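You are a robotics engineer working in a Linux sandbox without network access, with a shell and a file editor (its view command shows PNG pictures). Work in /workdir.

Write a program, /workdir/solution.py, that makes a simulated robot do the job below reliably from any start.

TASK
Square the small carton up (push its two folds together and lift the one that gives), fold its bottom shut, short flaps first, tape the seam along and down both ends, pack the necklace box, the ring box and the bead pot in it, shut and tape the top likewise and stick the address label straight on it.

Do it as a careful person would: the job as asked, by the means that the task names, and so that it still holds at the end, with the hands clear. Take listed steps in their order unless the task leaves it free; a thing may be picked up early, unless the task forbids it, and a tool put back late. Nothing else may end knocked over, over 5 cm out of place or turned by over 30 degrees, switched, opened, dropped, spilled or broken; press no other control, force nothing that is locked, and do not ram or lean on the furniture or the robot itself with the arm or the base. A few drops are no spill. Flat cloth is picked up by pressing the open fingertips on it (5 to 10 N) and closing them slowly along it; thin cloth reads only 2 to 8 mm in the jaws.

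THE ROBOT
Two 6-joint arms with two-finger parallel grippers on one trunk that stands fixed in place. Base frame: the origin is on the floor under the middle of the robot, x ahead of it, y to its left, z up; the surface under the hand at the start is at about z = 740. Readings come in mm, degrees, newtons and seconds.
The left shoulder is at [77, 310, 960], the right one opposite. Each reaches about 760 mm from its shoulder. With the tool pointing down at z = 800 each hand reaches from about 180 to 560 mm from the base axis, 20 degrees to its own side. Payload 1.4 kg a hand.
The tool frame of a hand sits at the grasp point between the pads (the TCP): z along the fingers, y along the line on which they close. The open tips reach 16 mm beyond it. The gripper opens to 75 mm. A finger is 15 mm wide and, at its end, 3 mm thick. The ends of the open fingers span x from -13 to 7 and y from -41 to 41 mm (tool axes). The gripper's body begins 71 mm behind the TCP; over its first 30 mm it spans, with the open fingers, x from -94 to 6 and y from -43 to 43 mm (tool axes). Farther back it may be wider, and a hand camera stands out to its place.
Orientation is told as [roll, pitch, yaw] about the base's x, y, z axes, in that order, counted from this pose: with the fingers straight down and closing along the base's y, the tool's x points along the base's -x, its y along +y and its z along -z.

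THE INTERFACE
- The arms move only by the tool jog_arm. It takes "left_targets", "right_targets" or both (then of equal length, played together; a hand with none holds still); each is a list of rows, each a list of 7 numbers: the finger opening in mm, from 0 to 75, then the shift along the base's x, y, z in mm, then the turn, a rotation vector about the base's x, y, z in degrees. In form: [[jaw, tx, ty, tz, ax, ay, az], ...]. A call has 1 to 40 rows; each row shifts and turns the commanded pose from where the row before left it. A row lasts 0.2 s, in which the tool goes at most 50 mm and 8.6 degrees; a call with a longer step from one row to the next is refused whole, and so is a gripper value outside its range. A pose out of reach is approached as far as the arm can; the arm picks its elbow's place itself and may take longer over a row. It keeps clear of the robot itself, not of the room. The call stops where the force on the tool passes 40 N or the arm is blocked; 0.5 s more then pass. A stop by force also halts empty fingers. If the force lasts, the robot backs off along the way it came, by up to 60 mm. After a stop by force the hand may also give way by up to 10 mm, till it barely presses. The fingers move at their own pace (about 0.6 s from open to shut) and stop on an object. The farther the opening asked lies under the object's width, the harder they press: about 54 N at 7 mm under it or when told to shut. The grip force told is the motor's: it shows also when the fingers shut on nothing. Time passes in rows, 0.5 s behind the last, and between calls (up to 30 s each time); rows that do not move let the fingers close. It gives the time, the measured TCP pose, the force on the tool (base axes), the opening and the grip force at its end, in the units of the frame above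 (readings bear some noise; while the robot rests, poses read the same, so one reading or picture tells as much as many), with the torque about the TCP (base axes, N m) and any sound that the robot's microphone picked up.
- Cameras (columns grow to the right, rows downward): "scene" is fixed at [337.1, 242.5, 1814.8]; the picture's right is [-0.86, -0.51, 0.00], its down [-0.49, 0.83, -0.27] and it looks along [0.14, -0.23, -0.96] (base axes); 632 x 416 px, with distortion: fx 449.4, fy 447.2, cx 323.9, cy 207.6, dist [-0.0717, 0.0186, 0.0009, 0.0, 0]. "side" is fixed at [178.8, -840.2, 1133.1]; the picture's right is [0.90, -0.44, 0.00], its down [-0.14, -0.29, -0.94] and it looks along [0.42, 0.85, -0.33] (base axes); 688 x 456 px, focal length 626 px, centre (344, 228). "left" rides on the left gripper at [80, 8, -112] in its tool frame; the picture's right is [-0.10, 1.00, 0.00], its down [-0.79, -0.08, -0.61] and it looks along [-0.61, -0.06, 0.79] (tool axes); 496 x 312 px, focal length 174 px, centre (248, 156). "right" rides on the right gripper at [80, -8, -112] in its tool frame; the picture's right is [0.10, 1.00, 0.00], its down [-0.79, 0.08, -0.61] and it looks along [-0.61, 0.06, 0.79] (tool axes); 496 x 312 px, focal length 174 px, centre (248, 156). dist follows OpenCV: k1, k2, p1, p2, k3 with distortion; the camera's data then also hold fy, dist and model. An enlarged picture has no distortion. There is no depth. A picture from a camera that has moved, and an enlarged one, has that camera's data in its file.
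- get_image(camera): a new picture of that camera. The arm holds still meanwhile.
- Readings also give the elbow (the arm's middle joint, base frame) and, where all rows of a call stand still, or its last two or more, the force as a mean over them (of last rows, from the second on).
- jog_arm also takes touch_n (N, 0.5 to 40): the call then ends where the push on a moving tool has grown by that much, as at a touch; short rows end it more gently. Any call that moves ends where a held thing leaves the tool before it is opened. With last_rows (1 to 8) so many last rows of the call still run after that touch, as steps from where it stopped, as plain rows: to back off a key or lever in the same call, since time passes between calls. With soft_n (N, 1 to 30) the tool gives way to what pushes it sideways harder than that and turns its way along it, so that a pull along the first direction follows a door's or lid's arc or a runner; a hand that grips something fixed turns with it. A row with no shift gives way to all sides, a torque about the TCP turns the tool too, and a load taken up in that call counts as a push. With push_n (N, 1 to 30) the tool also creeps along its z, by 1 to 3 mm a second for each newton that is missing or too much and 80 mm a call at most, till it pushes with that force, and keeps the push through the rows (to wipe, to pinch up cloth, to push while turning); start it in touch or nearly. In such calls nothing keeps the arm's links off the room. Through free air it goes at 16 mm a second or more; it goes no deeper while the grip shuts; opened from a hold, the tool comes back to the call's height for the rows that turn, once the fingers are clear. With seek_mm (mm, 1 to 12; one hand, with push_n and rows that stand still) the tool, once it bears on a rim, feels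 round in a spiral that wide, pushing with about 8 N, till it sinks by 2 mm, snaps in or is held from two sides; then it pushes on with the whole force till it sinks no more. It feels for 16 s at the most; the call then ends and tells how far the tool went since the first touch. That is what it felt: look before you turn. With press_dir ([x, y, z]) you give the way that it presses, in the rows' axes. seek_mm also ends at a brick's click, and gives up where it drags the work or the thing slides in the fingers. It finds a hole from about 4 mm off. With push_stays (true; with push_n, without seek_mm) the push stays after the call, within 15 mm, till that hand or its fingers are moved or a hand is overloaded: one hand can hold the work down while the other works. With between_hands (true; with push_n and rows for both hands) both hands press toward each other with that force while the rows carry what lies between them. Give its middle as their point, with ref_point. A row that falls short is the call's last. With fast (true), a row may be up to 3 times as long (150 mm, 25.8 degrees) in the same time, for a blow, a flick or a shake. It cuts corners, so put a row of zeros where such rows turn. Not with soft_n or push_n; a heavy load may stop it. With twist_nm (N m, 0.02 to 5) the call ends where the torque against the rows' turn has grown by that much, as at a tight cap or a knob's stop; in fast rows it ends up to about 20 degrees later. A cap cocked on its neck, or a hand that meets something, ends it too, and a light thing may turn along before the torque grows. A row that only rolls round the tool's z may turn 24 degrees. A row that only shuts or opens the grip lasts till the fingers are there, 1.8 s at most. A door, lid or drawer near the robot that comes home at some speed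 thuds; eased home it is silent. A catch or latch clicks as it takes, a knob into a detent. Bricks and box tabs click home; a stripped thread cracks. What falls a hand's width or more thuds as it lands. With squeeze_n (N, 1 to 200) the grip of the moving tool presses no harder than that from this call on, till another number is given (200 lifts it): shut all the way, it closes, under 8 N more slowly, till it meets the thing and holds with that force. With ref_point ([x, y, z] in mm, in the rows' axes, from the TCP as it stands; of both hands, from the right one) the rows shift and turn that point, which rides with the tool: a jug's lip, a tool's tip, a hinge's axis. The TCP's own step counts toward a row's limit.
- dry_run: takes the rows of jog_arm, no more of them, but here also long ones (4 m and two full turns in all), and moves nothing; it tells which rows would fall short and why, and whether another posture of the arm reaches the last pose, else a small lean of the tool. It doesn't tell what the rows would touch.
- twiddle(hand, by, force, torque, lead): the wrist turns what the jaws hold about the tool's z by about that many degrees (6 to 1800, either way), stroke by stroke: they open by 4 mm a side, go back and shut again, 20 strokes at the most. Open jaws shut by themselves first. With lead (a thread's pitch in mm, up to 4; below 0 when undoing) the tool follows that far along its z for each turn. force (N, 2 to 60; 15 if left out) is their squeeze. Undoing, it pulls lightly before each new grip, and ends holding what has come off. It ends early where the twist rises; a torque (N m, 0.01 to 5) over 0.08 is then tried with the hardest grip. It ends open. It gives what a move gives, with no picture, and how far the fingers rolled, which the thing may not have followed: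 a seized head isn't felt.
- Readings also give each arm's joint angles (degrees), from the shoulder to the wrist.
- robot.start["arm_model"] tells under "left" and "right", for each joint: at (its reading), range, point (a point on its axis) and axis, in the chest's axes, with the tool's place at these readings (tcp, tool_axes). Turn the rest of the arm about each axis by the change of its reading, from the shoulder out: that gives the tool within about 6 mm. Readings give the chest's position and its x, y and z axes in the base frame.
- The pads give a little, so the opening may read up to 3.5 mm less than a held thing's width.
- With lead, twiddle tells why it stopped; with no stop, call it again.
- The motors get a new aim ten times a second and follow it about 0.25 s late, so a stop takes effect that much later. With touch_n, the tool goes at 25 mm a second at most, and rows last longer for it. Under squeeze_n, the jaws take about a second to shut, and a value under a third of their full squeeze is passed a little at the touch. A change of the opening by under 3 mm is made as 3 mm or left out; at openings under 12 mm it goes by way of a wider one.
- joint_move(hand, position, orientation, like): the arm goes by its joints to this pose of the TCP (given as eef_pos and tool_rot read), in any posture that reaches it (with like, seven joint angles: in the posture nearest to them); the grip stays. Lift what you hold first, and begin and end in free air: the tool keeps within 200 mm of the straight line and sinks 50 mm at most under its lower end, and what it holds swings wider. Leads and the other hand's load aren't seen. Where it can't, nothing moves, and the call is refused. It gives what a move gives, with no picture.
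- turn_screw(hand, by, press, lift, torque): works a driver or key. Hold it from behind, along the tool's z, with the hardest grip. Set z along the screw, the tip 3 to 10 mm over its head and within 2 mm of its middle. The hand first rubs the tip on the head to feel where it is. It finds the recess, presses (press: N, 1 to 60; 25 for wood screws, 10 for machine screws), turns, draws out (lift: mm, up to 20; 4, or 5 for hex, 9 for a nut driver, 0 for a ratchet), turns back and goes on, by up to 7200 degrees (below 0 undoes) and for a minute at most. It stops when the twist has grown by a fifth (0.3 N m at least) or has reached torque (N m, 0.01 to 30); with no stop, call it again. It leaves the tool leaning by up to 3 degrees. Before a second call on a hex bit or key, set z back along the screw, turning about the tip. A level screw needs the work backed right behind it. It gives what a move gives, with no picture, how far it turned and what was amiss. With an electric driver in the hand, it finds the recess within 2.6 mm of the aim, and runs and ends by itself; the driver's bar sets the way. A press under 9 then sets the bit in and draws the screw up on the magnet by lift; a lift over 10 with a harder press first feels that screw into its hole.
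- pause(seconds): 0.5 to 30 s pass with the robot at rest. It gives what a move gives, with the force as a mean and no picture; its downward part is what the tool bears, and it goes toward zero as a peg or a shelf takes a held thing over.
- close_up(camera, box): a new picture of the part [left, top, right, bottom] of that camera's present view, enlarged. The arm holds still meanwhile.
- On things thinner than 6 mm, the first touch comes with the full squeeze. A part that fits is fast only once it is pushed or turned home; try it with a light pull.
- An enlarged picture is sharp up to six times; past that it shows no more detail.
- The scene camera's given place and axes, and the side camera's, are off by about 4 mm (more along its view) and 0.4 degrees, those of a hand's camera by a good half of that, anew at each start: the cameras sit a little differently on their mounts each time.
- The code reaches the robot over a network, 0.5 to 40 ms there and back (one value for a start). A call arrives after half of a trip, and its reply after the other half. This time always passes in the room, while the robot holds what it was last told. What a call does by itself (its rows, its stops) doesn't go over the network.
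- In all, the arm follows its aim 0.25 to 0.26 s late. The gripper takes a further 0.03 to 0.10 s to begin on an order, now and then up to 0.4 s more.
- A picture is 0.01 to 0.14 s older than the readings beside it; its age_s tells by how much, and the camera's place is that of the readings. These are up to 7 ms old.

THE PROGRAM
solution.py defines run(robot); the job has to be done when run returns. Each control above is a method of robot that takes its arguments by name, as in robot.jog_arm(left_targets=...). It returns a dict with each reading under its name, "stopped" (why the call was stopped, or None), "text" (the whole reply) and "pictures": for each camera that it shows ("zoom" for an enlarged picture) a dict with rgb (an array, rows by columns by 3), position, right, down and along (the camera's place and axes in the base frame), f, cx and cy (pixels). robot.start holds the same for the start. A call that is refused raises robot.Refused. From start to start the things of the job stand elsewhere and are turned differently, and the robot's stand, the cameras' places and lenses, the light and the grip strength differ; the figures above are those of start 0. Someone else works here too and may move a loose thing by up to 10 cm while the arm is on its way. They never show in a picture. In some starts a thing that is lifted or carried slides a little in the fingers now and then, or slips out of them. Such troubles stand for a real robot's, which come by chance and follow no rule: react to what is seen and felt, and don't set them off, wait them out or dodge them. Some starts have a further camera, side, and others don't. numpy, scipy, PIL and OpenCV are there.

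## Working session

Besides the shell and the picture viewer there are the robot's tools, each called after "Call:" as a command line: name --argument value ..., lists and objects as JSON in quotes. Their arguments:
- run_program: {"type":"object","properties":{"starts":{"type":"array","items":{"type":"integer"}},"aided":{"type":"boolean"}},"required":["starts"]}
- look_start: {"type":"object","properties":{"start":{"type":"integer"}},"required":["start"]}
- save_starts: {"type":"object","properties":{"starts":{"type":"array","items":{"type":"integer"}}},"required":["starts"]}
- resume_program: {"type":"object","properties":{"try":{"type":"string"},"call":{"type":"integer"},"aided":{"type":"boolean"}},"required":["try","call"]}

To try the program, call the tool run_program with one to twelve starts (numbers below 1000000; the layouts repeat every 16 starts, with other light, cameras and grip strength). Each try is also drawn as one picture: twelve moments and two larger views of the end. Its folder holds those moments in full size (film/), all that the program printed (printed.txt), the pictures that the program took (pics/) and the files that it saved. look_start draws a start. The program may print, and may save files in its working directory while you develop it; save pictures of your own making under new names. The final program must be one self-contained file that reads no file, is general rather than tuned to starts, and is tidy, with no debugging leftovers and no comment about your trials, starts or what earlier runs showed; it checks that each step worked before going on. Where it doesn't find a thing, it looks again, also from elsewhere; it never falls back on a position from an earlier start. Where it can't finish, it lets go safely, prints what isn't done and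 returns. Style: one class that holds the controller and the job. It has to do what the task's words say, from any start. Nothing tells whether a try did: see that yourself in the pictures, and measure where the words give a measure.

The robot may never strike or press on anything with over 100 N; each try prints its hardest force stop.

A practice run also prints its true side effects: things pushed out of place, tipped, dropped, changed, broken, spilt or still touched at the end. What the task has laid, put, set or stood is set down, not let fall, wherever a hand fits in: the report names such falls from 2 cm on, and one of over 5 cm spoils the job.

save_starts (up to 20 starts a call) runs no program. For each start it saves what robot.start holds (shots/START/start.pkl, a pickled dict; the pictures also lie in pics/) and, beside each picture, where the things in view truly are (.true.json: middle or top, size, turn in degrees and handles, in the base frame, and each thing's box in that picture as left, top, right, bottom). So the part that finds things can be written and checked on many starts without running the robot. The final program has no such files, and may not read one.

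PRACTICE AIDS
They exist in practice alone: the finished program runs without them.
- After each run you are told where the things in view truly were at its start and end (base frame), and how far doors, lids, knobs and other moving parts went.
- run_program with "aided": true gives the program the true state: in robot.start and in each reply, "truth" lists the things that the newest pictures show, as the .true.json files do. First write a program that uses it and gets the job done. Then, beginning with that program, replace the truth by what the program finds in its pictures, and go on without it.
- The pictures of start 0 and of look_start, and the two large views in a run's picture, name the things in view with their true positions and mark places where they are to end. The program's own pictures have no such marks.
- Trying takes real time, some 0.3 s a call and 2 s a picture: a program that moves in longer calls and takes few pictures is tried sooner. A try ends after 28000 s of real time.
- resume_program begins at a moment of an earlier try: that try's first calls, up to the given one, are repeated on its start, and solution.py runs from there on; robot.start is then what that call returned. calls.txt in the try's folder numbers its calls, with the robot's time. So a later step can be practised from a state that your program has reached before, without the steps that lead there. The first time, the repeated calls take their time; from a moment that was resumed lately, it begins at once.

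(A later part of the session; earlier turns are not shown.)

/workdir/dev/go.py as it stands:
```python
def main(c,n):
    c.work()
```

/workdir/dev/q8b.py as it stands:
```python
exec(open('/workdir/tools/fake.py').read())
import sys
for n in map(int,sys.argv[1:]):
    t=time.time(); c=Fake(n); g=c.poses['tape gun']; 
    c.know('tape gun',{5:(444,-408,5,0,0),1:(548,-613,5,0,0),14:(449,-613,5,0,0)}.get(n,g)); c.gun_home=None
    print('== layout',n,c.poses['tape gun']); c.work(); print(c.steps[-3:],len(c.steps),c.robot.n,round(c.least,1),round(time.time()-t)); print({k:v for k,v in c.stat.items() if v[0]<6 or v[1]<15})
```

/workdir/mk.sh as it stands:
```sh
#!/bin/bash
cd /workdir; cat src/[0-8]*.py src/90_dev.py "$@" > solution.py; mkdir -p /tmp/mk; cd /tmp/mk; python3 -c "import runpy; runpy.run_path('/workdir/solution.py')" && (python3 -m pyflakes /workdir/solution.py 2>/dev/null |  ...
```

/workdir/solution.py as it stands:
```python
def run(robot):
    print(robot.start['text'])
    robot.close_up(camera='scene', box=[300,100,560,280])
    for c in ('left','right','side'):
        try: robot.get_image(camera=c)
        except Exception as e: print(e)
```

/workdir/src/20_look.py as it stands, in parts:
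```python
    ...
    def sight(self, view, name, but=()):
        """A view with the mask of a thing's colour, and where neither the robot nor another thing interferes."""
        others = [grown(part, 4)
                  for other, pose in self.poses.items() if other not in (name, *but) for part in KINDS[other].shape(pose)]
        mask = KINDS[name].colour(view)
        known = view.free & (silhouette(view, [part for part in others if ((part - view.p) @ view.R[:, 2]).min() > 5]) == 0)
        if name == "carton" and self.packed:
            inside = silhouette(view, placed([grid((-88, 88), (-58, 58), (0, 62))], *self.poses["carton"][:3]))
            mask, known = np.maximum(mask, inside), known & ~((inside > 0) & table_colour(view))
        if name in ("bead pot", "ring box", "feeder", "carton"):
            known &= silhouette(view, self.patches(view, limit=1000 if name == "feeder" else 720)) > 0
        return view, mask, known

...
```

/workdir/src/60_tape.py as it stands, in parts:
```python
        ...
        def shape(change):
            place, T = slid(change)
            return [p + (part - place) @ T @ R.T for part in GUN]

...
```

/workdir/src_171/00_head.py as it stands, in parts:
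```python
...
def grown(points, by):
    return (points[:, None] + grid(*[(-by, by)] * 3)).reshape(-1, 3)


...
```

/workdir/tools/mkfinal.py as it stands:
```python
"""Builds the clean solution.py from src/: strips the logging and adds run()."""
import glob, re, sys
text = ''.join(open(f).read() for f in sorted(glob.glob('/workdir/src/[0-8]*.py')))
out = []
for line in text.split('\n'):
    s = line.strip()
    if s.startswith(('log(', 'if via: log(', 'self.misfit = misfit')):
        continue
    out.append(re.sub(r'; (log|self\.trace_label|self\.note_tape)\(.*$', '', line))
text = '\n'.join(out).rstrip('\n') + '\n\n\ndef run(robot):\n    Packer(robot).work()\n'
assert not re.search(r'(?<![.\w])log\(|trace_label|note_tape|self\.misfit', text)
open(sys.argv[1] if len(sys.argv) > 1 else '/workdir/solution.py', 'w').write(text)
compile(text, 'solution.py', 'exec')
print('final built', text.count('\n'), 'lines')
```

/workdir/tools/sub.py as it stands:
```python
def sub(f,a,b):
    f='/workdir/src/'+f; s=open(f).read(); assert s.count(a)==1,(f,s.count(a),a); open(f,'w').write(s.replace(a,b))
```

```bash
cd /workdir && python3 - <<'E'
exec(open('/workdir/tools/sub.py').read())
sub('20_look.py','''        others = [grown(part, 4)
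                  for other, pose in self.poses.items() if other not in (name, *but) for part in KINDS[other].shape(pose)]
''','''        shapes = {other: KINDS[other].shape(pose) for other, pose in self.poses.items() if other not in (name, *but)}
        others = [grown(part, 4) for parts in shapes.values() for part in parts]
        if "carton" in shapes:                          # its dark inside, too
            others.append(np.vstack(shapes["carton"]))
''')
E
cat src/60_tape.py
```

```text
    # ---------------------------------------------------------------- the tape gun
    # A grip is the tool's pose in the gun's frame.

    @staticmethod
    def gun_grip(slant, side, along, roll=0):
        """A grip from above across the handle; if the gun is rolled off its plate, the fingers keep behind that."""
        place = vec(along - 22, 0, 30) if roll else vec(along, 9, 30)
        return place, turn(X, -roll) @ axes(vec(sin(slant), cos(slant), 0), side * X)

    @staticmethod
    def gun_way(grip, roller, G, push=NONE, weight=4.7, jaw=0.0):
        """The way that brings the gun's frame to a pose, bears its weight and pushes with the roller."""
        p = roller + G @ grip[0]
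        torque = np.cross(roller - p, push) + np.cross(roller + G @ vec(-130, 0, 45) - p, weight * Z)
        return Way(p, G @ grip[1], jaw, push + weight * Z, torque / 1000)

    def gun_ease(self, grip, pose):
        """How easily the gun is taken up or laid down with a grip."""
        way = self.gun_way(grip, *gun_frame(pose), jaw=55)
        if self.hand_points("right", *way[:3])[:, 2].min() < TABLE:
            return -1
        return self.elbow_room([way._replace(p=way.p + by) for by in (NONE, 70 * Z, -60 * way.R[:, 2])])

    def elbow_room(self, ways):
        """How much room some ways leave the right hand and its forearm beside all things but the gun."""
        arm, others = np.vstack([spine("right", self.joints("right", way))[14:] for way in ways]), self.others("tape gun")
        return min(self.ease("right", ways, others), self.gap(arm, others) - 55)

    def gun_ready(self, pose, need=4):
        """Whether the gun would lie out of the carton's way, and so that it can be taken up for taping."""
        return not pose[3] and pose[1] < -482 - 7 * need and self.gun_ease(self.gun_grip(*TAPING_GRIP), pose) > need

    def ready_place(self, home):
        """Such a pose that is near the gun's own place."""
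        changes = sorted(map(np.array, product((0, -25, -50, 25), range(-175, 51, 25), range(-90, 91, 5), (0,), (0,))), key=norm)
        return next((home + change for change in changes if self.gun_ready(home + change, 9)), home)

    def hold_gun(self, grip):
        self.grip = grip
        self.held["right"] = (np.vstack([part[::1 + len(part) // 20] for part in GUN[2:5]]) - grip[0]) @ grip[1]

    def lift_gun(self, plan):
        """Grip the gun and lift it; plan(pose) gives the grip and where it is to go, or None. Gives its pose and that goal."""
        def way(pose):
            if not (planned := plan(pose)):
                raise Trouble("the tape gun has been moved")
            return self.gun_way(planned[0], *gun_frame(pose), weight=0, jaw=55), planned[1]

        goal = self.pick("right", "tape gun", way)
        pose = self.taken["right"][1]
        self.gun_home = pose.copy() if self.gun_home is None else self.gun_home
        (roller, G), (p, R) = gun_frame(pose), self.pose("right")
        lean = nearest(heading((R[:, 1] @ G)[1:]), 0, 90)           # the handle settles flat between the pads
        self.hold_gun(((p - roller) @ G, turn(X, -lean) @ G.T @ R))
        self.go("right", self.gun_way(self.grip, *gun_frame(pose, 30)), speed=60)
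        return pose, goal

    def follow_gun(self):
        """See with the hand's camera whether the gun has slid in the fingers, and go on with the grip as it is now."""
        view, (p, R) = self.look("right"), self.pose("right")
        free = silhouette(view, [p + grown(part, 5) @ R.T for part in hand_parts(self.width("right"))[:3]]) == 0

        def slid(change):
            return self.grip[0] + change[:3], turn(change[3:]) @ self.grip[1]

        def shape(change):
            place, T = slid(change)
            return [p + (part - place) @ T @ R.T for part in GUN]

        change = np.zeros(6)
        for blurs in (10, 7, 4), (4, 2, 1):
            sight = view, gun_colour(view), free & (silhouette(view, shape(change)) > 0)
            change, _, misfit = fit([sight], shape, change, (10, 6, 2, 1, 1, 6), blurs, shades=KINDS["tape gun"].shades)
        log('      t#in hand', change, misfit, (shape(change)[2] - shape(0 * change)[2]).mean(axis=0) @ R @ self.grip[1].T)
        change[2:5] = 0
        if misfit < 0.1 and norm(shape(change)[2] - shape(0 * change)[2]).max() > 8:
            self.hold_gun(slid(change)); log('SLID', change, misfit)

    def carry_gun(self, *poses):
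        """Carry the heavy gun close over the table through some poses, unless something is in the way."""
        poses = np.array(poses)
        poses[:, 2] = nearest(poses[:, 2], 140 if self.grip[1][0, 0] > 0 else -40)       # the turn that the wrist can make
        line = [pose for a, b in zip(poses, poses[1:])
                for pose in np.linspace(a, b, int(norm((b - a) / (40, 40, 8, 8, 8))) + 2)[1:]]
        *via, goal = [self.gun_way(self.grip, *gun_frame(pose, 30)) for pose in line or poses]
        self.travel("right", goal, via=via)

    def lay_gun(self, *poses):
        """Carry the gun through some poses and let go of it in the last one."""
        pose = poses[-1]
        self.carry_gun(*poses)
        self.follow_gun()
        self.go("right", self.gun_way(self.grip, *gun_frame(pose, 10)), speed=60)
        self.go("right", self.gun_way(self.grip, *gun_frame(pose), weight=1), speed=25, rest=1)
        self.let_go("right", 55)
        self.know("tape gun", (*pose[:3], *min(KINDS["tape gun"].rests, key=lambda rest: abs(nearest(rest[0] - pose[3], 0)))))
        back = -60 * self.way["right"].R[:, 2]
        self.go("right", [self.shifted("right", back + Z * up) for up in (0, 90 * bool(pose[3]))], speed=80)

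    def gun_plan(self, place, pose):
        """A grip and a goal that bring the gun to the pose place(home), or as far towards it as the wrist allows.

        One that has fallen with its plate up is first stood on its edge."""
        if pose[3]:
            places = grid((430, 490, 550), (-480, -540, -600), pose[2] + np.arange(-160, 181, 20))
            goals = [vec(*at, roll, -8) for roll in (270, 262) for at in sorted(places, key=lambda at: norm(at - pose[:3]))]
            goals = [goal for goal in goals
                     if self.vacant("tape gun", goal, 50) and self.vacant("tape gun", self.toppled(goal, 1), 40)]
        else:
            goal = place(pose if self.gun_home is None else self.gun_home)
            goals = [goal + vec(0, 0, short, 0, 0) for short in sorted(range(-160, 181, 20), key=abs)]
        for need in 7, 2:
            grips = [grip for grip in (self.gun_grip(*style, pose[3]) for style in GUN_GRIPS) if self.gun_ease(grip, pose) > need]
            for goal, grip in product(goals, grips):
                if self.gun_ease(grip, goal) > need:
                    return grip, goal
        return None

    def fingertips(self, *points):
        """Tool axes with which the right hand's fingertips get from above through some points; None if there is no room."""
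        line = [*np.vstack([np.linspace(a, b, 5) for a, b in zip(points, points[1:])]), points[0] + Z * 60]
        facing, found = unit((vec(60, -300, 0) - points[0]) * vec(1, 1, 0)), []
        for lean, swing in product((0, -15, 15, -28, -38), (0, -50, 50)):
            R = self.reaching("right", line, grasp_axes(turn(Z, swing) @ facing, -8, lean))
            found.append((self.elbow_room([touch(point, R) for point in line]), R))
            if found[-1][0] > 6:
                break
        room, R = max(found, key=lambda option: option[0])
        return R if room > -3 else None

    @staticmethod
    def toppled(pose, side):
        """Where a gun that stands on its edge comes to lie, if it falls on its plate (side 1) or the other way."""
        return vec(*pose[:2] + side * 85 * gun_frame(pose)[1][:2, 1], pose[2], *KINDS["tape gun"].rests[side < 0])

    def topple_gun(self):
        """Push the gun off its edge, on to its plate if there is room for that."""
        pose = self.poses["tape gun"]
        side = max((1, -1), key=lambda side: self.vacant("tape gun", self.toppled(pose, side), 0))
        top, push = gun(pose)[4].mean(axis=0) + Z * 38, side * gun_frame(pose)[1][:, 1]
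        points = top - push * 60, top + push * 35, top + push * 35 + Z * 60
        if (R := self.fingertips(*points)) is None:
            return self.make_way()
        self.travel("right", touch(points[0] + Z * 60, R))
        self.go("right", [touch(point, R) for point in points], speed=60)
        self.know("tape gun", self.toppled(pose, side))

    def tow_gun(self, plan):
        """Press the fingertips on the gun and drag it to where there is a plan for it."""
        pose, others = self.poses["tape gun"], self.others("tape gun")
        roller, G = gun_frame(pose)
        top = vec(*(roller + G @ vec(-130, 0, 45))[:2], np.vstack(gun(pose))[:, 2].max())

        def gap(shift):
            return self.gap(np.vstack(gun(pose)) + shift, others)

        places = sorted(grid(range(350, 591, 40), range(-630, -269, 40), (0,)), key=lambda at: norm(at[:2] - GUN_ROUTE[0][:2]))
        for shift in (place - vec(*pose[:2], 0) for place in places):
            goal = pose + vec(*shift, 0, 0)
            if (self.vacant("tape gun", goal, 40) and min(map(gap, np.linspace(NONE, shift))) > min(gap(NONE) - 1, 20)
                    and plan(goal) and (R := self.fingertips(top, top + shift)) is not None):
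                break
        else:
            return self.make_way()
        log('tow', pose, goal)
        self.travel("right", touch(top + Z * 60, R))
        self.go("right", [touch(top + Z * 10, R), touch(top, R, 0, -6 * Z)], speed=40, rest=1)
        self.go("right", [touch(top + by, R, 0, 3.5 * unit(shift + 1e-3) - 6 * Z) for by in (NONE, shift)], speed=60, rest=1)
        self.know("tape gun", goal)
        self.go("right", [touch(top + shift, R, 0, -6 * Z), touch(top + shift, R), touch(top + shift + Z * 50, R)], speed=60)

    def make_way(self):
        """Slide the carton away from a gun that has fallen too close beside it."""
        pose = self.poses.get("carton")
        goals = [] if pose is None else [vec(*at, *pose[2:]) for at in product(range(360, 441, 20), range(-130, -9, 20))]
        goals = [goal for goal in goals if norm(goal - pose) > 25 and self.vacant("carton", goal, 30)]
        if not goals:
            raise Trouble("the tape gun is out of reach")
        self.slide(max(goals, key=lambda goal: self.gap(np.vstack(carton(goal)), ["tape gun"]) - 0.2 * norm(goal - pose))[:3])

    def move_gun(self, place):
        """Bring the gun one step nearer to lying in the pose place(home)."""
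        plan, pose = partial(self.gun_plan, place), self.poses["tape gun"]
        if self.retry:
            pose = self.hunt("tape gun", pose)
        if abs(pose[3]) == 90:
            self.topple_gun()
        elif plan(pose):
            self.lay_gun(*self.lift_gun(plan))
        else:
            self.tow_gun(plan)
        self.park("right")
        self.hunt("tape gun", self.poses["tape gun"])

    def tape_seam(self):
        """Lay the tape up the right end, along the seam and down the left end, while the left hand holds the carton."""
        middle, seam, across = self.rim(), *self.frame()[1:]
        aside = 0.0

        def roller(along, up, pitch, push=0.0, down=0.0):
            G = np.column_stack([seam * cos(pitch) - Z * sin(pitch), across, seam * sin(pitch) + Z * cos(pitch)])
            return self.gun_way(self.grip, middle + seam * along + across * aside + Z * up, G, seam * push - Z * down)

        def run(*step, left=None, speed=40):
            """Move the gun; gives where the roller has got to, and steers it back to the seam."""
            nonlocal aside
            self.follow_gun()
            self.move(left, roller(*step), speed=speed, rest=1)
            p, R = self.pose("right")
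            along, off, up = (p - R @ self.grip[1].T @ self.grip[0] - middle) @ np.column_stack([seam, across, Z])
            aside = np.clip(aside - 0.4 * off, -10, 10); self.note_tape(f'{vec(*step)} {aside:.1f}', vec(along, off, up))
            return along, up

        def hold(up, jaw, down=0.0, brace=0.0, off=0.0, lean=0.0):
            R = turn(seam, -lean) @ axes(seam * sin(41) - Z * cos(41), -seam)
            return touch(middle + seam * 10 + across * off + Z * up, R, jaw, seam * brace - Z * down)

        def beside(up, down=0.0, brace=0.0):
            R = turn(seam, -44) @ turn(across, -28) @ turn(Z, -21) @ axes(-Z, -seam)
            return touch(middle - seam * 28 + across * 52 + Z * up, R, 0, seam * brace - Z * down)

        self.travel("left", hold(85, 75, off=11, lean=14))
        route = [self.lift_gun(lambda pose: self.gun_ready(pose, 1) and (self.gun_grip(*TAPING_GRIP), None))[0], *GUN_ROUTE]
        self.carry_gun(*route, vec(*(middle + seam * 207)[:2], heading(seam) + 270, 0, 90))
        self.follow_gun()
        self.approach(hold(85, 75, off=11, lean=14), roller(155, -46, 92))
        self.go("left", [hold(59, 75, off=11, lean=14), hold(59, 75, lean=14), hold(46, 75),      # one finger outside each flap
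                         hold(20, 75, 6), hold(12, 50, 8), hold(0, 40, 11)], speed=50, rest=1)
        self.go("left", hold(0, 40, 12.5), speed=25, rest=1)
        run(135, -46, 92)
        run(122, -46, 92)
        run(115.5, -46, 92, speed=25)
        run(115.5, -46, 92, -5, left=hold(0, 40, 12.5, 2))
        wall = run(115.5, -18, 90, -5, -1)[0]
        for up, push in ((-11, 3.5), (-5, 3), *((up, 2.5) for up in range(0, 33, 4))):
            reached = run(wall, up, 88, -push, -1, left=hold(0, 40, 12.5, 0.4 * push))[0]
            if reached < wall - 16:
                break
        aside = 0.0
        run(min(reached, wall - 20), 12, 88, -1, 4, left=hold(0, 40, 12.5, 1))
        run(60, 12, 88, -1, 8)
        self.go("left", [hold(0, 40), hold(30, 40), beside(30)], speed=100)
        self.go("left", [beside(5), beside(0, 14)], speed=40, rest=1)
        for along, pitch in ((30, 79), (0, 70), (-30, 59), (-55, 50)):
            run(along, 12, pitch, -1, 9)
        reached, top = run(-74, 12, 36, -1, 7)
        for along in range(-82, -140, -5):
            reached, up = run(along, 12, 36, -1, 6 if reached > -92 else 4.5)
            if up < top - 9:
                break
        aside = 0.0
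        run(-115.5, -12, 36, 1.5, 1)
        run(-115.5, -14, 36, 6.5, 1, left=beside(0, 14, -2.5))
        run(-115.5, -29, 38, 6.5, 1)
        run(-115.5, -44, 42, 6.5, 1)
        run(-115.5, -44, 55, 5, 1)
        run(-115.5, -44, 55, left=beside(0, 14))
        run(-145, -44, 55)
        self.go("left", [beside(0), beside(40)], speed=100)
        self.expect(left=90, right=90, near=90, far=90)
        self.park("left")
        self.carry_gun(route[-1])
        self.lay_gun(*route[::-1])

    def tape(self):
        """Tape the seam that is up, and look whether the tape lies along all of it and down both ends."""
        self.tape_seam()
        self.park("right")
        self.measure()
        middle, seam, across = self.rim(), *self.frame()[1:]

        def taped(view, line):
            """Tape is redder than the card beside it, or brighter where it shines."""
            sheet = line[:, None] + across * vec(-56, -48, -8, 0, 8, 48, 56)[:, None]
            red, light = (np.median(tone[:, 2:5], axis=1) - np.median(tone[:, (0, 1, 5, 6)], axis=1)
                          for tone in (sample(view, view.red, sheet), sample(view, view.light, sheet)))
            log('tape', ((red + 0.25 * np.maximum(light, 0)) * 100).round().astype(int))
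            return (red + 0.25 * np.maximum(light, 0) < 0.03).sum() < 2

        whole = taped(self.overview(middle, 330), middle + seam * np.arange(-96, 97, 8)[:, None])
        for hand, side in SIDE.items():
            edge = middle - side * seam * 104
            view = self.look_at(hand, edge - Z * 30, 200, lambda way: 3 * side * (way.p + way.R @ LENS) @ seam,
                                heights=(15, 25, 35, 45))
            whole &= taped(view, edge - Z * np.arange(9, 31, 3)[:, None])
            self.park(hand)
        if not whole:
            raise Trouble("the tape doesn't cover the seam and both ends")
        self.seams += 1
```

```bash
cd /workdir && cat src/40_square.py src/70_label.py
```

```text
    # ---------------------------------------------------------------- squaring the carton up

    @staticmethod
    def flat_points(pose):
        return placed([grid(np.linspace(-102, 242, 13), np.linspace(-122, 122, 9), (8,))], *pose)[0]

    @staticmethod
    def folds(pose, swings, slope=35.5):
        """The ways of squaring up: fingertips at the near fold, one at the far fold, and that fold between two of them.

        The tips slope so that, with one corner on the table, another one meets the fold between its two walls."""
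        seam, Q = level(pose[2]), turn(Z, pose[2] + 90)
        R = Q @ turn(Z, -swings[1]) @ turn(X, slope) @ DOWN @ turn(Z, -58)
        heel, upper = vec(7, -40.5, 16), vec(7, 37.5, 16)
        near, aside = vec(*pose[:2], TABLE) - seam * 112 - Q[:, 0] * 16, Q[:, 0] * (Q[:, 0] @ R @ (NIB - upper) - 20)

        def stop(along=0.0, down=0.0, up=0.0, lean=35, back=0.0):
            tool = Q @ turn(Z, swings[0]) @ turn(X, -lean) @ DOWN
            return touch(near + Z * (up + 3.5) - seam * back, tool, 0, seam * along - Z * down, vec(0, -3, 16))

        def edge(force=0.0, down=0.0, up=0.0, back=0.0):
            span = aside + seam * np.sqrt(341 ** 2 - up ** 2) + Z * (up + R[2] @ (NIB - heel))
            return touch(near + span + seam * back, R, 75, -unit(span) * force - Z * down, NIB)

        def notch(angle, along=0.0, down=0.0, off=NONE):
            span = aside + seam * (204 + 140 * cos(angle) + 12 * max(0, -cos(angle) / sin(angle)))
            way = touch(near + span + off + Z * (7 + 140 * sin(angle) - R[2] @ (upper - NIB)), R, 75, -unit(span) * along, NIB)
            return way._replace(force=way.force - Z * down, torque=way.torque + touch(NONE, R, 75, -Z * down, upper).torque)

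        return stop, edge, notch

    def swings(self, pose, need):
        """How far each hand has to swing round its fold to square a carton up there; None if one of them can't."""
        def ease(hand, swing):
            stop, edge, notch = self.folds(pose, (swing, swing))
            ways = {"left": [stop(), stop(up=60), *(stop(lean=48, up=up, back=0.65 * up) for up in (0, 25, 50))],
                    "right": [edge(back=24), edge(up=50, back=24), notch(65), notch(135)]}
            return self.ease(hand, ways[hand], FIXED)

        found = [next((swing for swing in options if ease(hand, swing) > need), None)
                 for hand, options in (("left", (0, 10, 20)), ("right", range(16, 49, 8)))]
        return None if None in found else found

    def work_place(self):
        """Poses through which the flat carton can slide to a place where both hands can square it up."""
        start = self.poses["flat carton"]
        goals = sorted(grid(range(430, 501, 10), range(-210, -69, 10), range(-92, -67, 4)),
                       key=lambda goal: norm((goal - (456, -140, -84)) * vec(1, 0.6, 2)))
        first = self.gap(self.flat_points(start), FIXED)
        stay = [(3.5, start)] if (np.abs(start - (460, -140, -81)) <= (35, 70, 13)).all() else []
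        for need, goal in stay + list(product((8, 6, 4), goals)):
            if self.gap(self.flat_points(goal), FIXED) < 2 * need or not self.swings(goal, need):
                continue
            for detour in sorted(grid((-50, 0, 50), (-50, 0, 50), (0,)), key=norm):
                path = [start + (goal - start) * s + detour * sin(180 * s) for s in np.linspace(0, 1, 13)]
                if all(self.gap(self.flat_points(pose), FIXED) > min(first - 1, 8) for pose in path):
                    return path
        raise Trouble("there is no room to square the carton up")

    def drag(self, path, pull):
        """Slide the flat carton through some poses, with the fingertips of both hands pressed on it."""
        half = path[len(path) // 2]
        towards = turn(Z, -half[2]) @ unit(vec(60, 300, 0) - vec(*half[:2], 0) - 70 * level(half[2]))
        lines, tools = {}, {}
        for hand, side in SIDE.items():
            spot = vec(70, 0, 0) + side * 100 * towards
            lines[hand] = [placed([spot + Z * np.interp(spot[0], (-100, 40), (6, 11))], *pose)[0] for pose in path]
            facing = unit(vec(60, 300 * side, 0) - lines[hand][0] * vec(1, 1, 0))
            points = [*lines[hand], lines[hand][0] + Z * 60, lines[hand][-1] + Z * 60]
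            tools[hand] = self.reaching(hand, points, grasp_axes(facing, -8))

        def ways(k, up=0.0, press=0.0, pull=0.0):
            ahead = max(k, 1)
            return [touch(line[k] + Z * up, tools[hand], 0, unit(line[ahead] - line[ahead - 1] + Z * 1e-3) * pull - Z * press)
                    for hand, line in lines.items()]

        self.approach(*ways(0, 60))
        self.move(*ways(0, 12), speed=100)
        self.move(*ways(0, 0, 6), speed=30, rest=1)
        self.move(*zip(*[ways(k, 0, 6, pull) for k in range(len(path))]), speed=70, rest=1)
        self.move(*zip(ways(-1, 0, 4), ways(-1, 4), ways(-1, 60)), speed=100)
        self.know("flat carton", path[-1])

    def make_room(self):
        """Put the goods out of the way and slide the flat carton to the place of work."""
        for attempt in range(6):
            path = self.work_place()
            goal = path[-1]
            behind = placed([grid((-190, -150, -110), range(-80, 81, 20), (8,))], *goal)
            self.clear_away(np.vstack([*map(self.flat_points, path[::2]), *behind, WORK]))
            self.park("left")
            self.measure_flat()
            if norm(self.poses["flat carton"] - path[0]) > 8:
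                continue
            if norm(goal - path[0]) < 4:
                return
            strokes = int(abs(goal[2] - path[0][2]) / 45) + 1
            self.drag(path[:int(np.ceil(12 / strokes)) + 1], 2.4 + 0.4 * attempt)
            self.park("left", "right")
            self.measure_flat(); log('dragged', path[0], goal, self.poses["flat carton"])
        raise Trouble("the flat carton can't be slid into place")

    def square_up(self):
        """Push the carton's two folds together, harder and harder, and lift the one that gives."""
        self.make_room()
        pose = self.poses["flat carton"]
        stop, edge, notch = self.folds(pose, self.swings(pose, 6) or self.swings(pose, 2))

        def span():
            return norm(self.tip("left") - self.tip("right", NIB))

        self.approach(stop(up=60), edge(up=50, back=24))
        self.move(stop(up=8), edge(up=8, back=24), speed=100, rest=1)
        self.move(stop(0, 6), edge(0, 2.5, back=24), speed=25)
        self.move([stop(3, 6), stop(7, 6), stop(7, 6)], [edge(7, 2), edge(10), edge(10, up=25)], speed=35, rest=1)
        flat = span(); log('flat', flat)
        if abs(flat - 337) > 10:
            raise Trouble("the folds weren't caught")
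        self.know("carton", (*pose[:2] - 2 * level(pose[2])[:2], pose[2], 90, 9, 0, 0, 0, 0, 0))
        for force in (23, 28, 33):
            self.move(stop(0.8 * force, 6), edge(force, up=28), speed=60, rest=2)
            self.move([stop(11, 6), stop(7, 6)], [edge(15, up=52), notch(45, 8, 1)], speed=80, rest=1); log('span', force, span())
            if flat - span() > 9:
                break
        if not 9 < flat - span() < 45:
            raise Trouble("the fold didn't give")
        self.bend_over(stop, notch, level(pose[2]))

    def reopen(self):
        """Square up a carton that has sunk back part of the way; how far shows only from its open end."""
        pose, middle = self.poses["carton"], self.things["carton"][0].p
        along = level(pose[2])

        def wish(way):
            return 0.5 * (way.p + way.R @ LENS)[2] + 60 * abs(way.R[:, 2] @ along)

        views = [self.overview(middle, 700), self.look_at("right", vec(*middle[:2], TABLE + 30), 330, wish, heights=(30, 40, 50))]
        guesses = [(*pose[:2] + 72 * (sin(skewed) - sin(pose[4])) * along[:2], pose[2], 90, skewed, *pose[5:])
                   for skewed in (30, 45, 60, 75)]
        found = [self.locate("carton", views, guess, 0, (12, 12, 5, 0, 8)) for guess in guesses]; log('reopen', *[(pose[:5], round(misfit, 3)) for pose, misfit in found])
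        self.know("carton", min(found, key=lambda each: each[1])[0])
        x, y, yaw, _, skewed = self.poses["carton"][:5]
        seam = level(yaw)
        pose = vec(x, y, yaw) - (72 * sin(skewed) + 4) * seam
        stop, _, notch = self.folds(pose, self.swings(pose, 10) or self.swings(pose, 2) or (0, 40))
        self.approach(stop(up=60), notch(90 - skewed, off=Z * 4 + seam * 36))
        self.move([stop(up=8), stop(0, 6)], [notch(90 - skewed, off=seam * gap) for gap in (28, 15)], speed=60, rest=1)
        self.move([stop(3, 6), stop(7, 6)], [notch(90 - skewed, 3), notch(max(90 - skewed, 45), 8, 1)], speed=50, rest=1)
        self.expect(x=pose[0], y=pose[1], skewed=9)
        self.bend_over(stop, notch, seam)

    def bend_over(self, stop, notch, seam):
        """Bend the walls so far past upright that they spring back to about square."""
        self.move([stop(4, 6, lean=lean) for lean in (38, 44, 48)],
                  [notch(65, 5, 3), notch(88, 3.5, 5), notch(105, 2, 7)], speed=45)
        self.go("left", [stop(lean=48), stop(lean=48, up=160, back=104)])
        self.go("right", [notch(120, 0.5, 7), notch(135, 0, 7)], speed=80, rest=2)
        self.go("right", [notch(120, 0, 2), notch(105, 0, 1), notch(90),
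                          notch(78, off=Z * 4), notch(78, off=Z * 60 + seam * 25)], speed=70)


    # ---------------------------------------------------------------- the label
    # It is pinched by its overhanging end; a pinch is how far the hand swings off its length, and the camera's side.

    @staticmethod
    def label_way(point, yaw, pinch, pitch, jaw=0.0):
        """The way that holds the label at a point, heading for yaw and sloping down along its length."""
        swing, side = pinch
        return touch(point, turn(level(yaw + 90), pitch) @ axes(level(yaw + swing), side * level(yaw + swing + 90)), jaw)

    def find_label(self):
        """Measure the label on its feeder; it heads away from its overhanging end."""
        feeder = self.poses["feeder"]
        point = vec(*feeder[:2], LABEL_HEIGHT)
        for look in (partial(self.overview, point, 330), partial(self.look_at, "left", point, 230)):
            pose, misfit = self.locate("label", [look()], feeder, 130, but=("feeder",))
            if misfit < 0.2:
                self.know("label", pose)
                return vec(*pose[:2], LABEL_HEIGHT), nearest(pose[2], heading(feeder - pose), 180)
        raise Trouble("the label isn't seen on its feeder")

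    def label_plan(self, middle, yaw):
        """The ways that pinch the label, its pinch and how much room these and the sticking on leave."""
        def ways(pinch, pitch):
            forward = level(yaw + pinch[0])
            R = turn(np.cross(Z, forward), pitch) @ self.label_way(NONE, yaw, pinch, 0).R
            point = middle - level(yaw) * (31, 34, 28)[self.retry % 3] - level(yaw + 90) * 10 * sin(pinch[0])
            reach = [touch(point + offset, R, 36) for offset in (Z * 25 - forward * 45, -forward * 34, NONE)]
            return reach + [touch(point + Z * up - level(yaw) * back, R) for up, back in ((15, 8), (70, 20))]

        def room(pinch, pitch):
            lying = [self.label_way(self.label_spot(-33) + Z * up, self.poses["carton"][2], pinch, 25) for up in (5, 60)]
            return min(self.ease("left", ways(pinch, pitch), self.others("feeder", "label")), self.ease("left", lying, FIXED),
                       self.gap(self.hand_points("left", *ways(pinch, pitch)[2][:3]), ["feeder"]) + 5)

        options = product(product(range(-70, -9, 10), (1, -1)), (20, 30, 40))
        pinch, pitch = max(options, key=lambda option: min(room(*option), 8) - 0.03 * abs(option[0][0]) - 0.06 * option[1])
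        return ways(pinch, pitch), pinch, room(pinch, pitch)

    def label_spot(self, along):
        """A point on the middle line of the label's place, which is on the far long flap."""
        _, seam, across = self.frame()
        return self.rim() + seam * along + across * 35

    def take_label(self):
        """Pinch the label and peel it off its feeder."""
        ways, self.pinch, room = self.label_plan(*self.find_label())
        if room < 7.5 and not self.stands_at(self.rolling):
            self.slide(self.rolling)
            self.review()
            ways, self.pinch, room = self.label_plan(*self.find_label())
        if room < 2:
            raise Trouble("the label can't be reached")
        self.travel("left", ways[0])
        self.know("label", None)
        miss = self.settle("left", ways[1])
        ways = [way._replace(p=way.p + miss) for way in ways[2:]]
        self.go("left", ways[0], speed=50, rest=1)
        self.go("left", ways[0]._replace(jaw=0), rest=4)
        flat = self.label_way(NONE, 0, self.pinch, 0)
        self.held["left"] = (grid((-15, 30, 78), (-32, 32), (-10, 0)) - flat.p) @ flat.R
        self.go("left", ways[1:], speed=35, rest=1)

    def stick_label(self):
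        """Lay the label on the carton, along its seam, and press it on with the right hand."""
        if not len(self.held["left"]):
            self.take_label()
        yaw, across = self.poses["carton"][2], self.frame()[2]
        miss, askew = NONE, 0.0

        def hanging(pose):          # the label from the fingertips on
            return [vec(*pose[:2], self.tip("left")[2]) + grid((0, 76), (-30, 30), (0,)) @ turn(Y, 32).T @ turn(Z, pose[2]).T]

        def lay(along, up, jaw=0.0):
            return self.label_way(self.label_spot(along) - miss + Z * up, yaw - askew, self.pinch, 25, jaw)

        def press(along, aside, up=0.0, force=0.0):
            return touch(self.label_spot(along) + across * aside + Z * up, grasp_axes(-across, -22), 30, -Z * force)

        def dab(*spots):
            for spot in spots:
                self.go("right", [self.shifted("right", Z * 12), press(*spot, 12), press(*spot, 3)], speed=80)
                self.go("right", press(*spot, 0, 7), speed=40, rest=3)

        self.travel("left", lay(-20, 75))
        view = self.overview(self.label_spot(0) + Z * 50, 380)
        pose, _, misfit = fit([self.sight(view, "label", ("feeder", "carton"))], hanging, (*self.tip("left")[:2], yaw), (8, 8, 5))
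        if misfit > 0.3:
            self.let_go("left", 30)
            raise Trouble("the label isn't in the hand")
        self.confirm(view)
        miss, askew = (vec(*pose[:2], 0) - self.tip("left")) * vec(1, 1, 0), pose[2] - yaw; self.trace_label('fit', miss, askew, misfit)
        miss = miss - self.settle("left", lay(-20, 55))
        self.go("left", [lay(-20, 40), lay(-27, 25), lay(-33, 6)], speed=30, rest=1)
        self.travel("right", press(24, 0, 50))
        dab((24, 0))
        self.go("left", lay(-33, 12, 12), speed=30, rest=2)
        self.held["left"] = np.zeros((0, 3))
        self.go("left", [lay(-58, 14, 12), lay(-90, 40, 12)], speed=25); self.trace_label('away')
        self.park("left")
        dab(*product((8, 24), (-15, 15)), *product((-8, -24), (15, -15)))
        self.go("right", self.shifted("right", Z * 60))
        self.park("right")
        self.measure()
        self.labelled = self.label_stuck()
        if not self.labelled:
            raise Trouble("the label isn't seen to lie straight on the carton")

    def label_stuck(self):
        middle, yaw = self.label_spot(0), self.poses["carton"][2]

        def shape(pose):
            return [part + Z * (middle[2] - LABEL_HEIGHT) for part in KINDS["label"].shape(pose)]

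        sight = self.sight(self.overview(middle, 330), "label", ("feeder", "carton"))
        pose, _, misfit = fit([sight], shape, (*middle[:2], yaw), (12, 12, 6)); log('label', pose - (*middle[:2], yaw), misfit); self.trace_label('end')
        return misfit < 0.2 and abs(pose[2] - yaw) < 6
```

```bash
cd /workdir && ./mk.sh dev/go.py && time python3 dev/q8b.py 1 14 2>&1 | tail -30
```

```text
built
== layout 1 [ 548. -613.    5.    0.    0.]
The carton is packed, taped and labelled.
['tape the top', 'stick the label on', 'put the tape gun back'] 24 437 4.5 57
{'pickr': [9, -11, 'tape gun', 0, 0, array([0., 0., 0., 0., 0., 0.])], 'pickTr': [9, -11, 'tape gun', 0, 0, array([0., 0., 0., 0., 0., 0.])]}
== layout 14 [ 449. -613.    5.    0.    0.]
The carton is packed, taped and labelled.
['slide the carton to where it can tape the top', 'tape the top', 'stick the label on'] 23 424 5.8 61
{'pickr': [13, -11, 'tape gun', 0, 0, array([0., 0., 0., 0., 0., 0.])], 'pickl': [21, 13, 'label', 0, 0, array([0., 0., 0., 0., 0., 0.])], 'square_upl': [41, 10, 'label', 83, 16, array([ 4.,  2.,  3., 12.,  6.,  3.])], 'bend_overl': [40, 11, 'label', 28, 5, array([1., 2., 0., 3., 1., 1.])], 'carryTl': [15, 6, 'label', 56, 11, array([0., 1., 2., 8., 2., 2.])], 'pickTr': [8, -11, 'tape gun', 0, 0, array([0., 0., 0., 0., 0., 0.])], 'bendTl': [7, 3, 'label', 79, 14, array([0., 3., 2., 9., 1., 1.])]}
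real	1m58.752s
user	1m58.784s
sys	0m0.072s
```

```bash
cd /workdir && python3 tools/mkfinal.py && awk 'length>130' solution.py | head; python3 -m pyflakes solution.py 2>&1 | head; rm -rf src_174; cp -r src src_174; cp solution.py final_174.py; grep -n "open(\|pickle\|truth" solution.py
```

```text
final built 2224 lines
python3.13: No module named pyflakes
1325:    def reopen(self):
```

Call:
run_program --starts '[139,140,141,142,143,144,145,146,147,148,149,150]' --aided false

```text
start 139: the program crashed; ended at 597 s after 271 calls; force stops 0; side effects: none; picture: runs/174_start139/film.png
truly, at the start (base frame, mm): necklace box middle [412.0, 84.0, 753.0], turned 177.0 degrees; small carton inside top [379.0, -292.0, 813.0], turned -63.0 degrees; ring box middle [364.0, -50.0, 758.0], turned 149.0 degrees; bead pot middle [404.0, 209.0, 767.0], turned 14.0 degrees; address label middle [556.0, 36.0, 815.0], turned -127.0 degrees; small carton left bottom flap middle [332.0, -282.0, 748.0], turned to 0.0 degrees (shut 90.0, open 0.0); small carton front bottom flap middle [342.0, -310.0, 742.0], turned to 0.0 degrees (shut 90.0, open 0.0); small carton left wall middle [405.0, -245.0, 748.0], turned to 2.0 degrees (shut 90.0, open 0.0); small carton back bottom flap middle [405.0, -435.0, 751.0], turned to 0.0 degrees (shut 90.0, open 0.0); small carton back wall middle [482.0, -396.0, 751.0], turned to 178.0 degrees (shut 90.0, open 0.0); small carton left top flap middle [479.0, -208.0, 748.0], turned to 0.0 degrees (shut 90.0, open 0.0); small carton right bottom flap middle [422.0, -460.0, 744.0], turned to -0.0 degrees (shut 90.0, open 0.0); small carton front top flap middle [496.0, -233.0, 742.0], turned to 0.0 degrees (shut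 90.0, open 0.0); small carton back top flap middle [559.0, -358.0, 751.0], turned to 0.0 degrees (shut 90.0, open 0.0); red tape gun middle [498.0, -563.0, 769.0], turned 5.0 degrees
truly, at the end (base frame, mm): small carton middle [427.0, -166.0, 742.0], turned -85.0 degrees; necklace box middle [382.0, 302.0, 753.0], turned 177.0 degrees; small carton inside top [383.0, -170.0, 813.0], turned -85.0 degrees; ring box middle [499.0, 162.0, 758.0], turned 150.0 degrees; bead pot middle [404.0, 209.0, 767.0], turned 14.0 degrees; address label middle [556.0, 36.0, 815.0], turned -127.0 degrees; red tape gun middle [463.0, -533.0, 769.0], turned 46.0 degrees; small carton right bottom flap middle [361.0, -343.0, 745.0], turned to 0.6 degrees (shut 90.0, open 0.0); small carton back bottom flap middle [354.0, -313.0, 751.0], turned to -0.2 degrees (shut 90.0, open 0.0); small carton back wall middle [440.0, -305.0, 751.0], turned to 178.0 degrees (shut 90.0, open 0.0)
truly, parts that move: small carton left bottom flap turns from 90 (shut) to 0 (open) degrees: 0 at the start, -1 to 0.4 on the way, -0 at the end; small carton front bottom flap turns from 90 (shut) to 0 (open) degrees: 0 at the start, 0 to 0.7 on the way, 0.4 at the end; small carton left wall turns from 90 (shut) to 0 (open) degrees: 2 at the start, 2 to 2 on the way, 2 at the end; small carton back bottom flap turns from 90 (shut) to 0 (open) degrees: 0 at the start, -0.2 to 0 on the way, -0.2 at the end; small carton back wall turns from 90 (shut) to 0 (open) degrees: 178 at the start, 178 to 178 on the way, 178 at the end; small carton left top flap turns from 90 (shut) to 0 (open) degrees: 0 at the start, -0.4 to 0 on the way, -0.4 at the end; small carton right bottom flap turns from 90 (shut)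 to 0 (open) degrees: -0 at the start, -0 to 0.6 on the way, 0.6 at the end; small carton front top flap turns from 90 (shut) to 0 (open) degrees: 0 at the start, -0.3 to 0.5 on the way, 0.5 at the end
trouble: the carton has been moved
trouble: the flat carton can't be slid into place
trouble: the fold didn't give
Traceback (most recent call last):
  File "solution.py", line 2224, in run
    Packer(robot).work()
    ~~~~~~~~~~~~~~~~~~^^
  File "solution.py", line 2209, in work
    failed = not self.attempt(action)
                 ~~~~~~~~~~~~^^^^^^^^
  File "solution.py", line 2186, in attempt
    action()
    ~~~~~~^^
  File "solution.py", line 1303, in square_up
    stop, edge, notch = self.folds(pose, self.swings(pose, 6) or self.swings(pose, 2))
                        ~~~~~~~~~~^^^^^^^^^^^^^^^^^^^^^^^^^^^^^^^^^^^^^^^^^^^^^^^^^^^^
  File "solution.py", line 1209, in folds
    R = Q @ turn(Z, -swings[1]) @ turn(X, slope) @ DOWN @ turn(Z, -58)
                     ~~~~~~^^^
TypeError: 'NoneType' object is not subscriptable

start 140: the program ran to its end; ended at 1287 s after 653 calls; force stops 0; side effects: none; picture: runs/174_start140/film.png
truly, at the start (base frame, mm): small carton middle [436.0, -63.0, 742.0], turned -106.0 degrees; necklace box middle [336.0, 152.0, 753.0], turned 171.0 degrees; small carton inside top [393.0, -50.0, 813.0], turned -106.0 degrees; ring box middle [367.0, 334.0, 758.0], turned 117.0 degrees; bead pot middle [475.0, 218.0, 767.0], turned -163.0 degrees; address label middle [570.0, 131.0, 815.0], turned -81.0 degrees; small carton front bottom flap middle [353.0, -38.0, 742.0], turned to 0.0 degrees (shut 90.0, open 0.0); small carton left bottom flap middle [365.0, -11.0, 748.0], turned to 0.0 degrees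 (shut 90.0, open 0.0); small carton back bottom flap middle [313.0, -173.0, 751.0], turned to 0.0 degrees (shut 90.0, open 0.0); small carton left wall middle [444.0, -34.0, 748.0], turned to 2.0 degrees (shut 90.0, open 0.0); small carton back wall middle [396.0, -197.0, 751.0], turned to 178.0 degrees (shut 90.0, open 0.0); small carton left top flap middle [523.0, -57.0, 748.0], turned to 0.0 degrees (shut 90.0, open 0.0); small carton front top flap middle [519.0, -87.0, 742.0], turned to 0.0 degrees (shut 90.0, open 0.0); small carton back top flap middle [479.0, -221.0, 751.0], turned to 0.0 degrees (shut 90.0, open 0.0); label feeder middle [607.0, 137.0, 777.0], turned -81.0 degrees
truly, at the end (base frame, mm): small carton middle [481.0, -54.0, 792.0], turned -38.0 degrees; necklace box middle [456.0, -79.0, 760.0], turned 143.0 degrees; small carton inside top [436.0, -110.0, 748.0], turned -38.0 degrees; ring box middle [454.0, -151.0, 765.0], turned 53.0 degrees; bead pot middle [410.0, -124.0, 773.0], turned -140.0 degrees; address label middle [452.0, -81.0, 845.0], turned -130.0 degrees; red tape gun middle [443.0, -468.0, 769.0], turned 5.0 degrees
truly, parts that move: small carton front bottom flap turns from 90 (shut) to 0 (open) degrees: 0 at the start, 0 to 90.3 on the way, 90 at the end; small carton left bottom flap turns from 90 (shut) to 0 (open) degrees: 0 at the start, 0 to 135.6 on the way, 89.7 at the end; small carton back bottom flap turns from 90 (shut) to 0 (open) degrees: 0 at the start, -25.2 to 90.3 on the way, 90 at the end; small carton left wall turns from 90 (shut) to 0 (open) degrees: 2 at the start, 2 to 135 on the way, 89.1 at the end; small carton back wall turns from 90 (shut) to 0 (open) degrees: 178 at the start, 45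 to 178 on the way, 90.9 at the end; small carton left top flap turns from 90 (shut) to 0 (open) degrees: 0 at the start, -1.6 to 132.1 on the way, 90 at the end; small carton front top flap turns from 90 (shut) to 0 (open) degrees: 0 at the start, -21 to 90.3 on the way, 90.3 at the end; small carton back top flap turns from 90 (shut) to 0 (open) degrees: 0 at the start, 0 to 90.3 on the way, 90.2 at the end
The carton is packed, taped and labelled.

start 141: the program ran to its end; ended at 1367 s after 720 calls; force stops 0; side effects: none; picture: runs/174_start141/film.png
truly, at the start (base frame, mm): small carton middle [435.0, -177.0, 742.0], turned -27.0 degrees; necklace box middle [490.0, 86.0, 753.0], turned 107.0 degrees; small carton inside top [415.0, -216.0, 813.0], turned -27.0 degrees; ring box middle [362.0, 19.0, 758.0], turned -77.0 degrees; bead pot middle [619.0, -24.0, 767.0], turned -32.0 degrees; address label middle [622.0, 99.0, 815.0], turned -78.0 degrees; small carton left bottom flap middle [371.0, -236.0, 748.0], turned to 0.0 degrees (shut 90.0, open 0.0); small carton left wall middle [408.0, -163.0, 748.0], turned to 2.0 degrees (shut 90.0, open 0.0); small carton front bottom flap middle [396.0, -254.0, 742.0], turned to 0.0 degrees (shut 90.0, open 0.0); small carton left top flap middle [446.0, -90.0, 748.0], turned to 0.0 degrees (shut 90.0, open 0.0); small carton front top flap middle [475.0, -100.0, 742.0], turned to 0.0 degrees (shut 90.0, open 0.0); small carton back bottom flap middle [520.0, -318.0, 751.0], turned to 0.0 degrees (shut 90.0, open 0.0); small carton back wall middle [559.0, -241.0, 751.0], turned to 178.0 degrees (shut 90.0, open 0.0); small carton back top flap middle [599.0, -164.0, 751.0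], turned to 0.0 degrees (shut 90.0, open 0.0); small carton right bottom flap middle [548.0, -328.0, 744.0], turned to -0.0 degrees (shut 90.0, open 0.0)
truly, at the end (base frame, mm): small carton middle [480.0, -52.0, 792.0], turned -36.0 degrees; necklace box middle [456.0, -74.0, 760.0], turned -32.0 degrees; small carton inside top [438.0, -110.0, 748.0], turned -36.0 degrees; ring box middle [460.0, -149.0, 765.0], turned -125.0 degrees; bead pot middle [416.0, -119.0, 773.0], turned 31.0 degrees; address label middle [458.0, -83.0, 845.0], turned -128.0 degrees; red tape gun middle [500.0, -567.0, 769.0], turned 5.0 degrees
truly, parts that move: small carton left bottom flap turns from 90 (shut) to 0 (open) degrees: 0 at the start, 0 to 137.6 on the way, 89.7 at the end; small carton left wall turns from 90 (shut) to 0 (open) degrees: 2 at the start, 2 to 135 on the way, 89.7 at the end; small carton front bottom flap turns from 90 (shut) to 0 (open) degrees: 0 at the start, -0.7 to 90.3 on the way, 90 at the end; small carton left top flap turns from 90 (shut) to 0 (open) degrees: 0 at the start, -1.6 to 132.9 on the way, 89.8 at the end; small carton front top flap turns from 90 (shut) to 0 (open) degrees: 0 at the start, -19.1 to 90.1 on the way, 90.1 at the end; small carton back bottom flap turns from 90 (shut) to 0 (open) degrees: 0 at the start, -22.3 to 90.2 on the way, 90 at the end; small carton back wall turns from 90 (shut) to 0 (open) degrees: 178 at the start, 45 to 178 on the way, 90.3 at the end; small carton back top flap turns from 90 (shut) to 0 (open) degrees: 0 at the start, -0.4 to 90.3 on the way, 90.1 at the end
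The carton is packed, taped and labelled.

start 142: the program ran to its end; ended at 1431 s after 705 calls; force stops 1, the hardest at 40 N; side effects: none; picture: runs/174_start142/film.png
truly, at the start (base frame, mm): small carton middle [424.0, -192.0, 742.0], turned -79.0 degrees; necklace box middle [420.0, 10.0, 753.0], turned -94.0 degrees; small carton inside top [380.0, -200.0, 813.0], turned -79.0 degrees; ring box middle [277.0, -38.0, 758.0], turned -146.0 degrees; bead pot middle [398.0, 134.0, 767.0], turned 72.0 degrees; address label middle [538.0, 30.0, 815.0], turned -90.0 degrees; small carton front bottom flap middle [339.0, -208.0, 742.0], turned to 0.0 degrees (shut 90.0, open 0.0); small carton left bottom flap middle [337.0, -178.0, 748.0], turned to 0.0 degrees (shut 90.0, open 0.0); small carton back bottom flap middle [365.0, -345.0, 751.0], turned to 0.0 degrees (shut 90.0, open 0.0); small carton right bottom flap middle [375.0, -374.0, 744.0], turned to -0.0 degrees (shut 90.0, open 0.0); small carton left wall middle [418.0, -162.0, 748.0], turned to 2.0 degrees (shut 90.0, open 0.0); small carton back wall middle [450.0, -329.0, 751.0], turned to 178.0 degrees (shut 90.0, open 0.0); small carton right wall middle [456.0, -359.0, 744.0], turned to 2.0 degrees (shut 90.0, open 0.0); small carton left top flap middle [499.0, -147.0, 748.0], turned to 0.0 degrees (shut 90.0, open 0.0); small carton front top flap middle [509.0, -176.0, 742.0], turned to 0.0 degrees (shut 90.0, open 0.0); small carton back top flap middle [535.0, -313.0, 751.0], turned to 0.0 degrees (shut 90.0, open 0.0)
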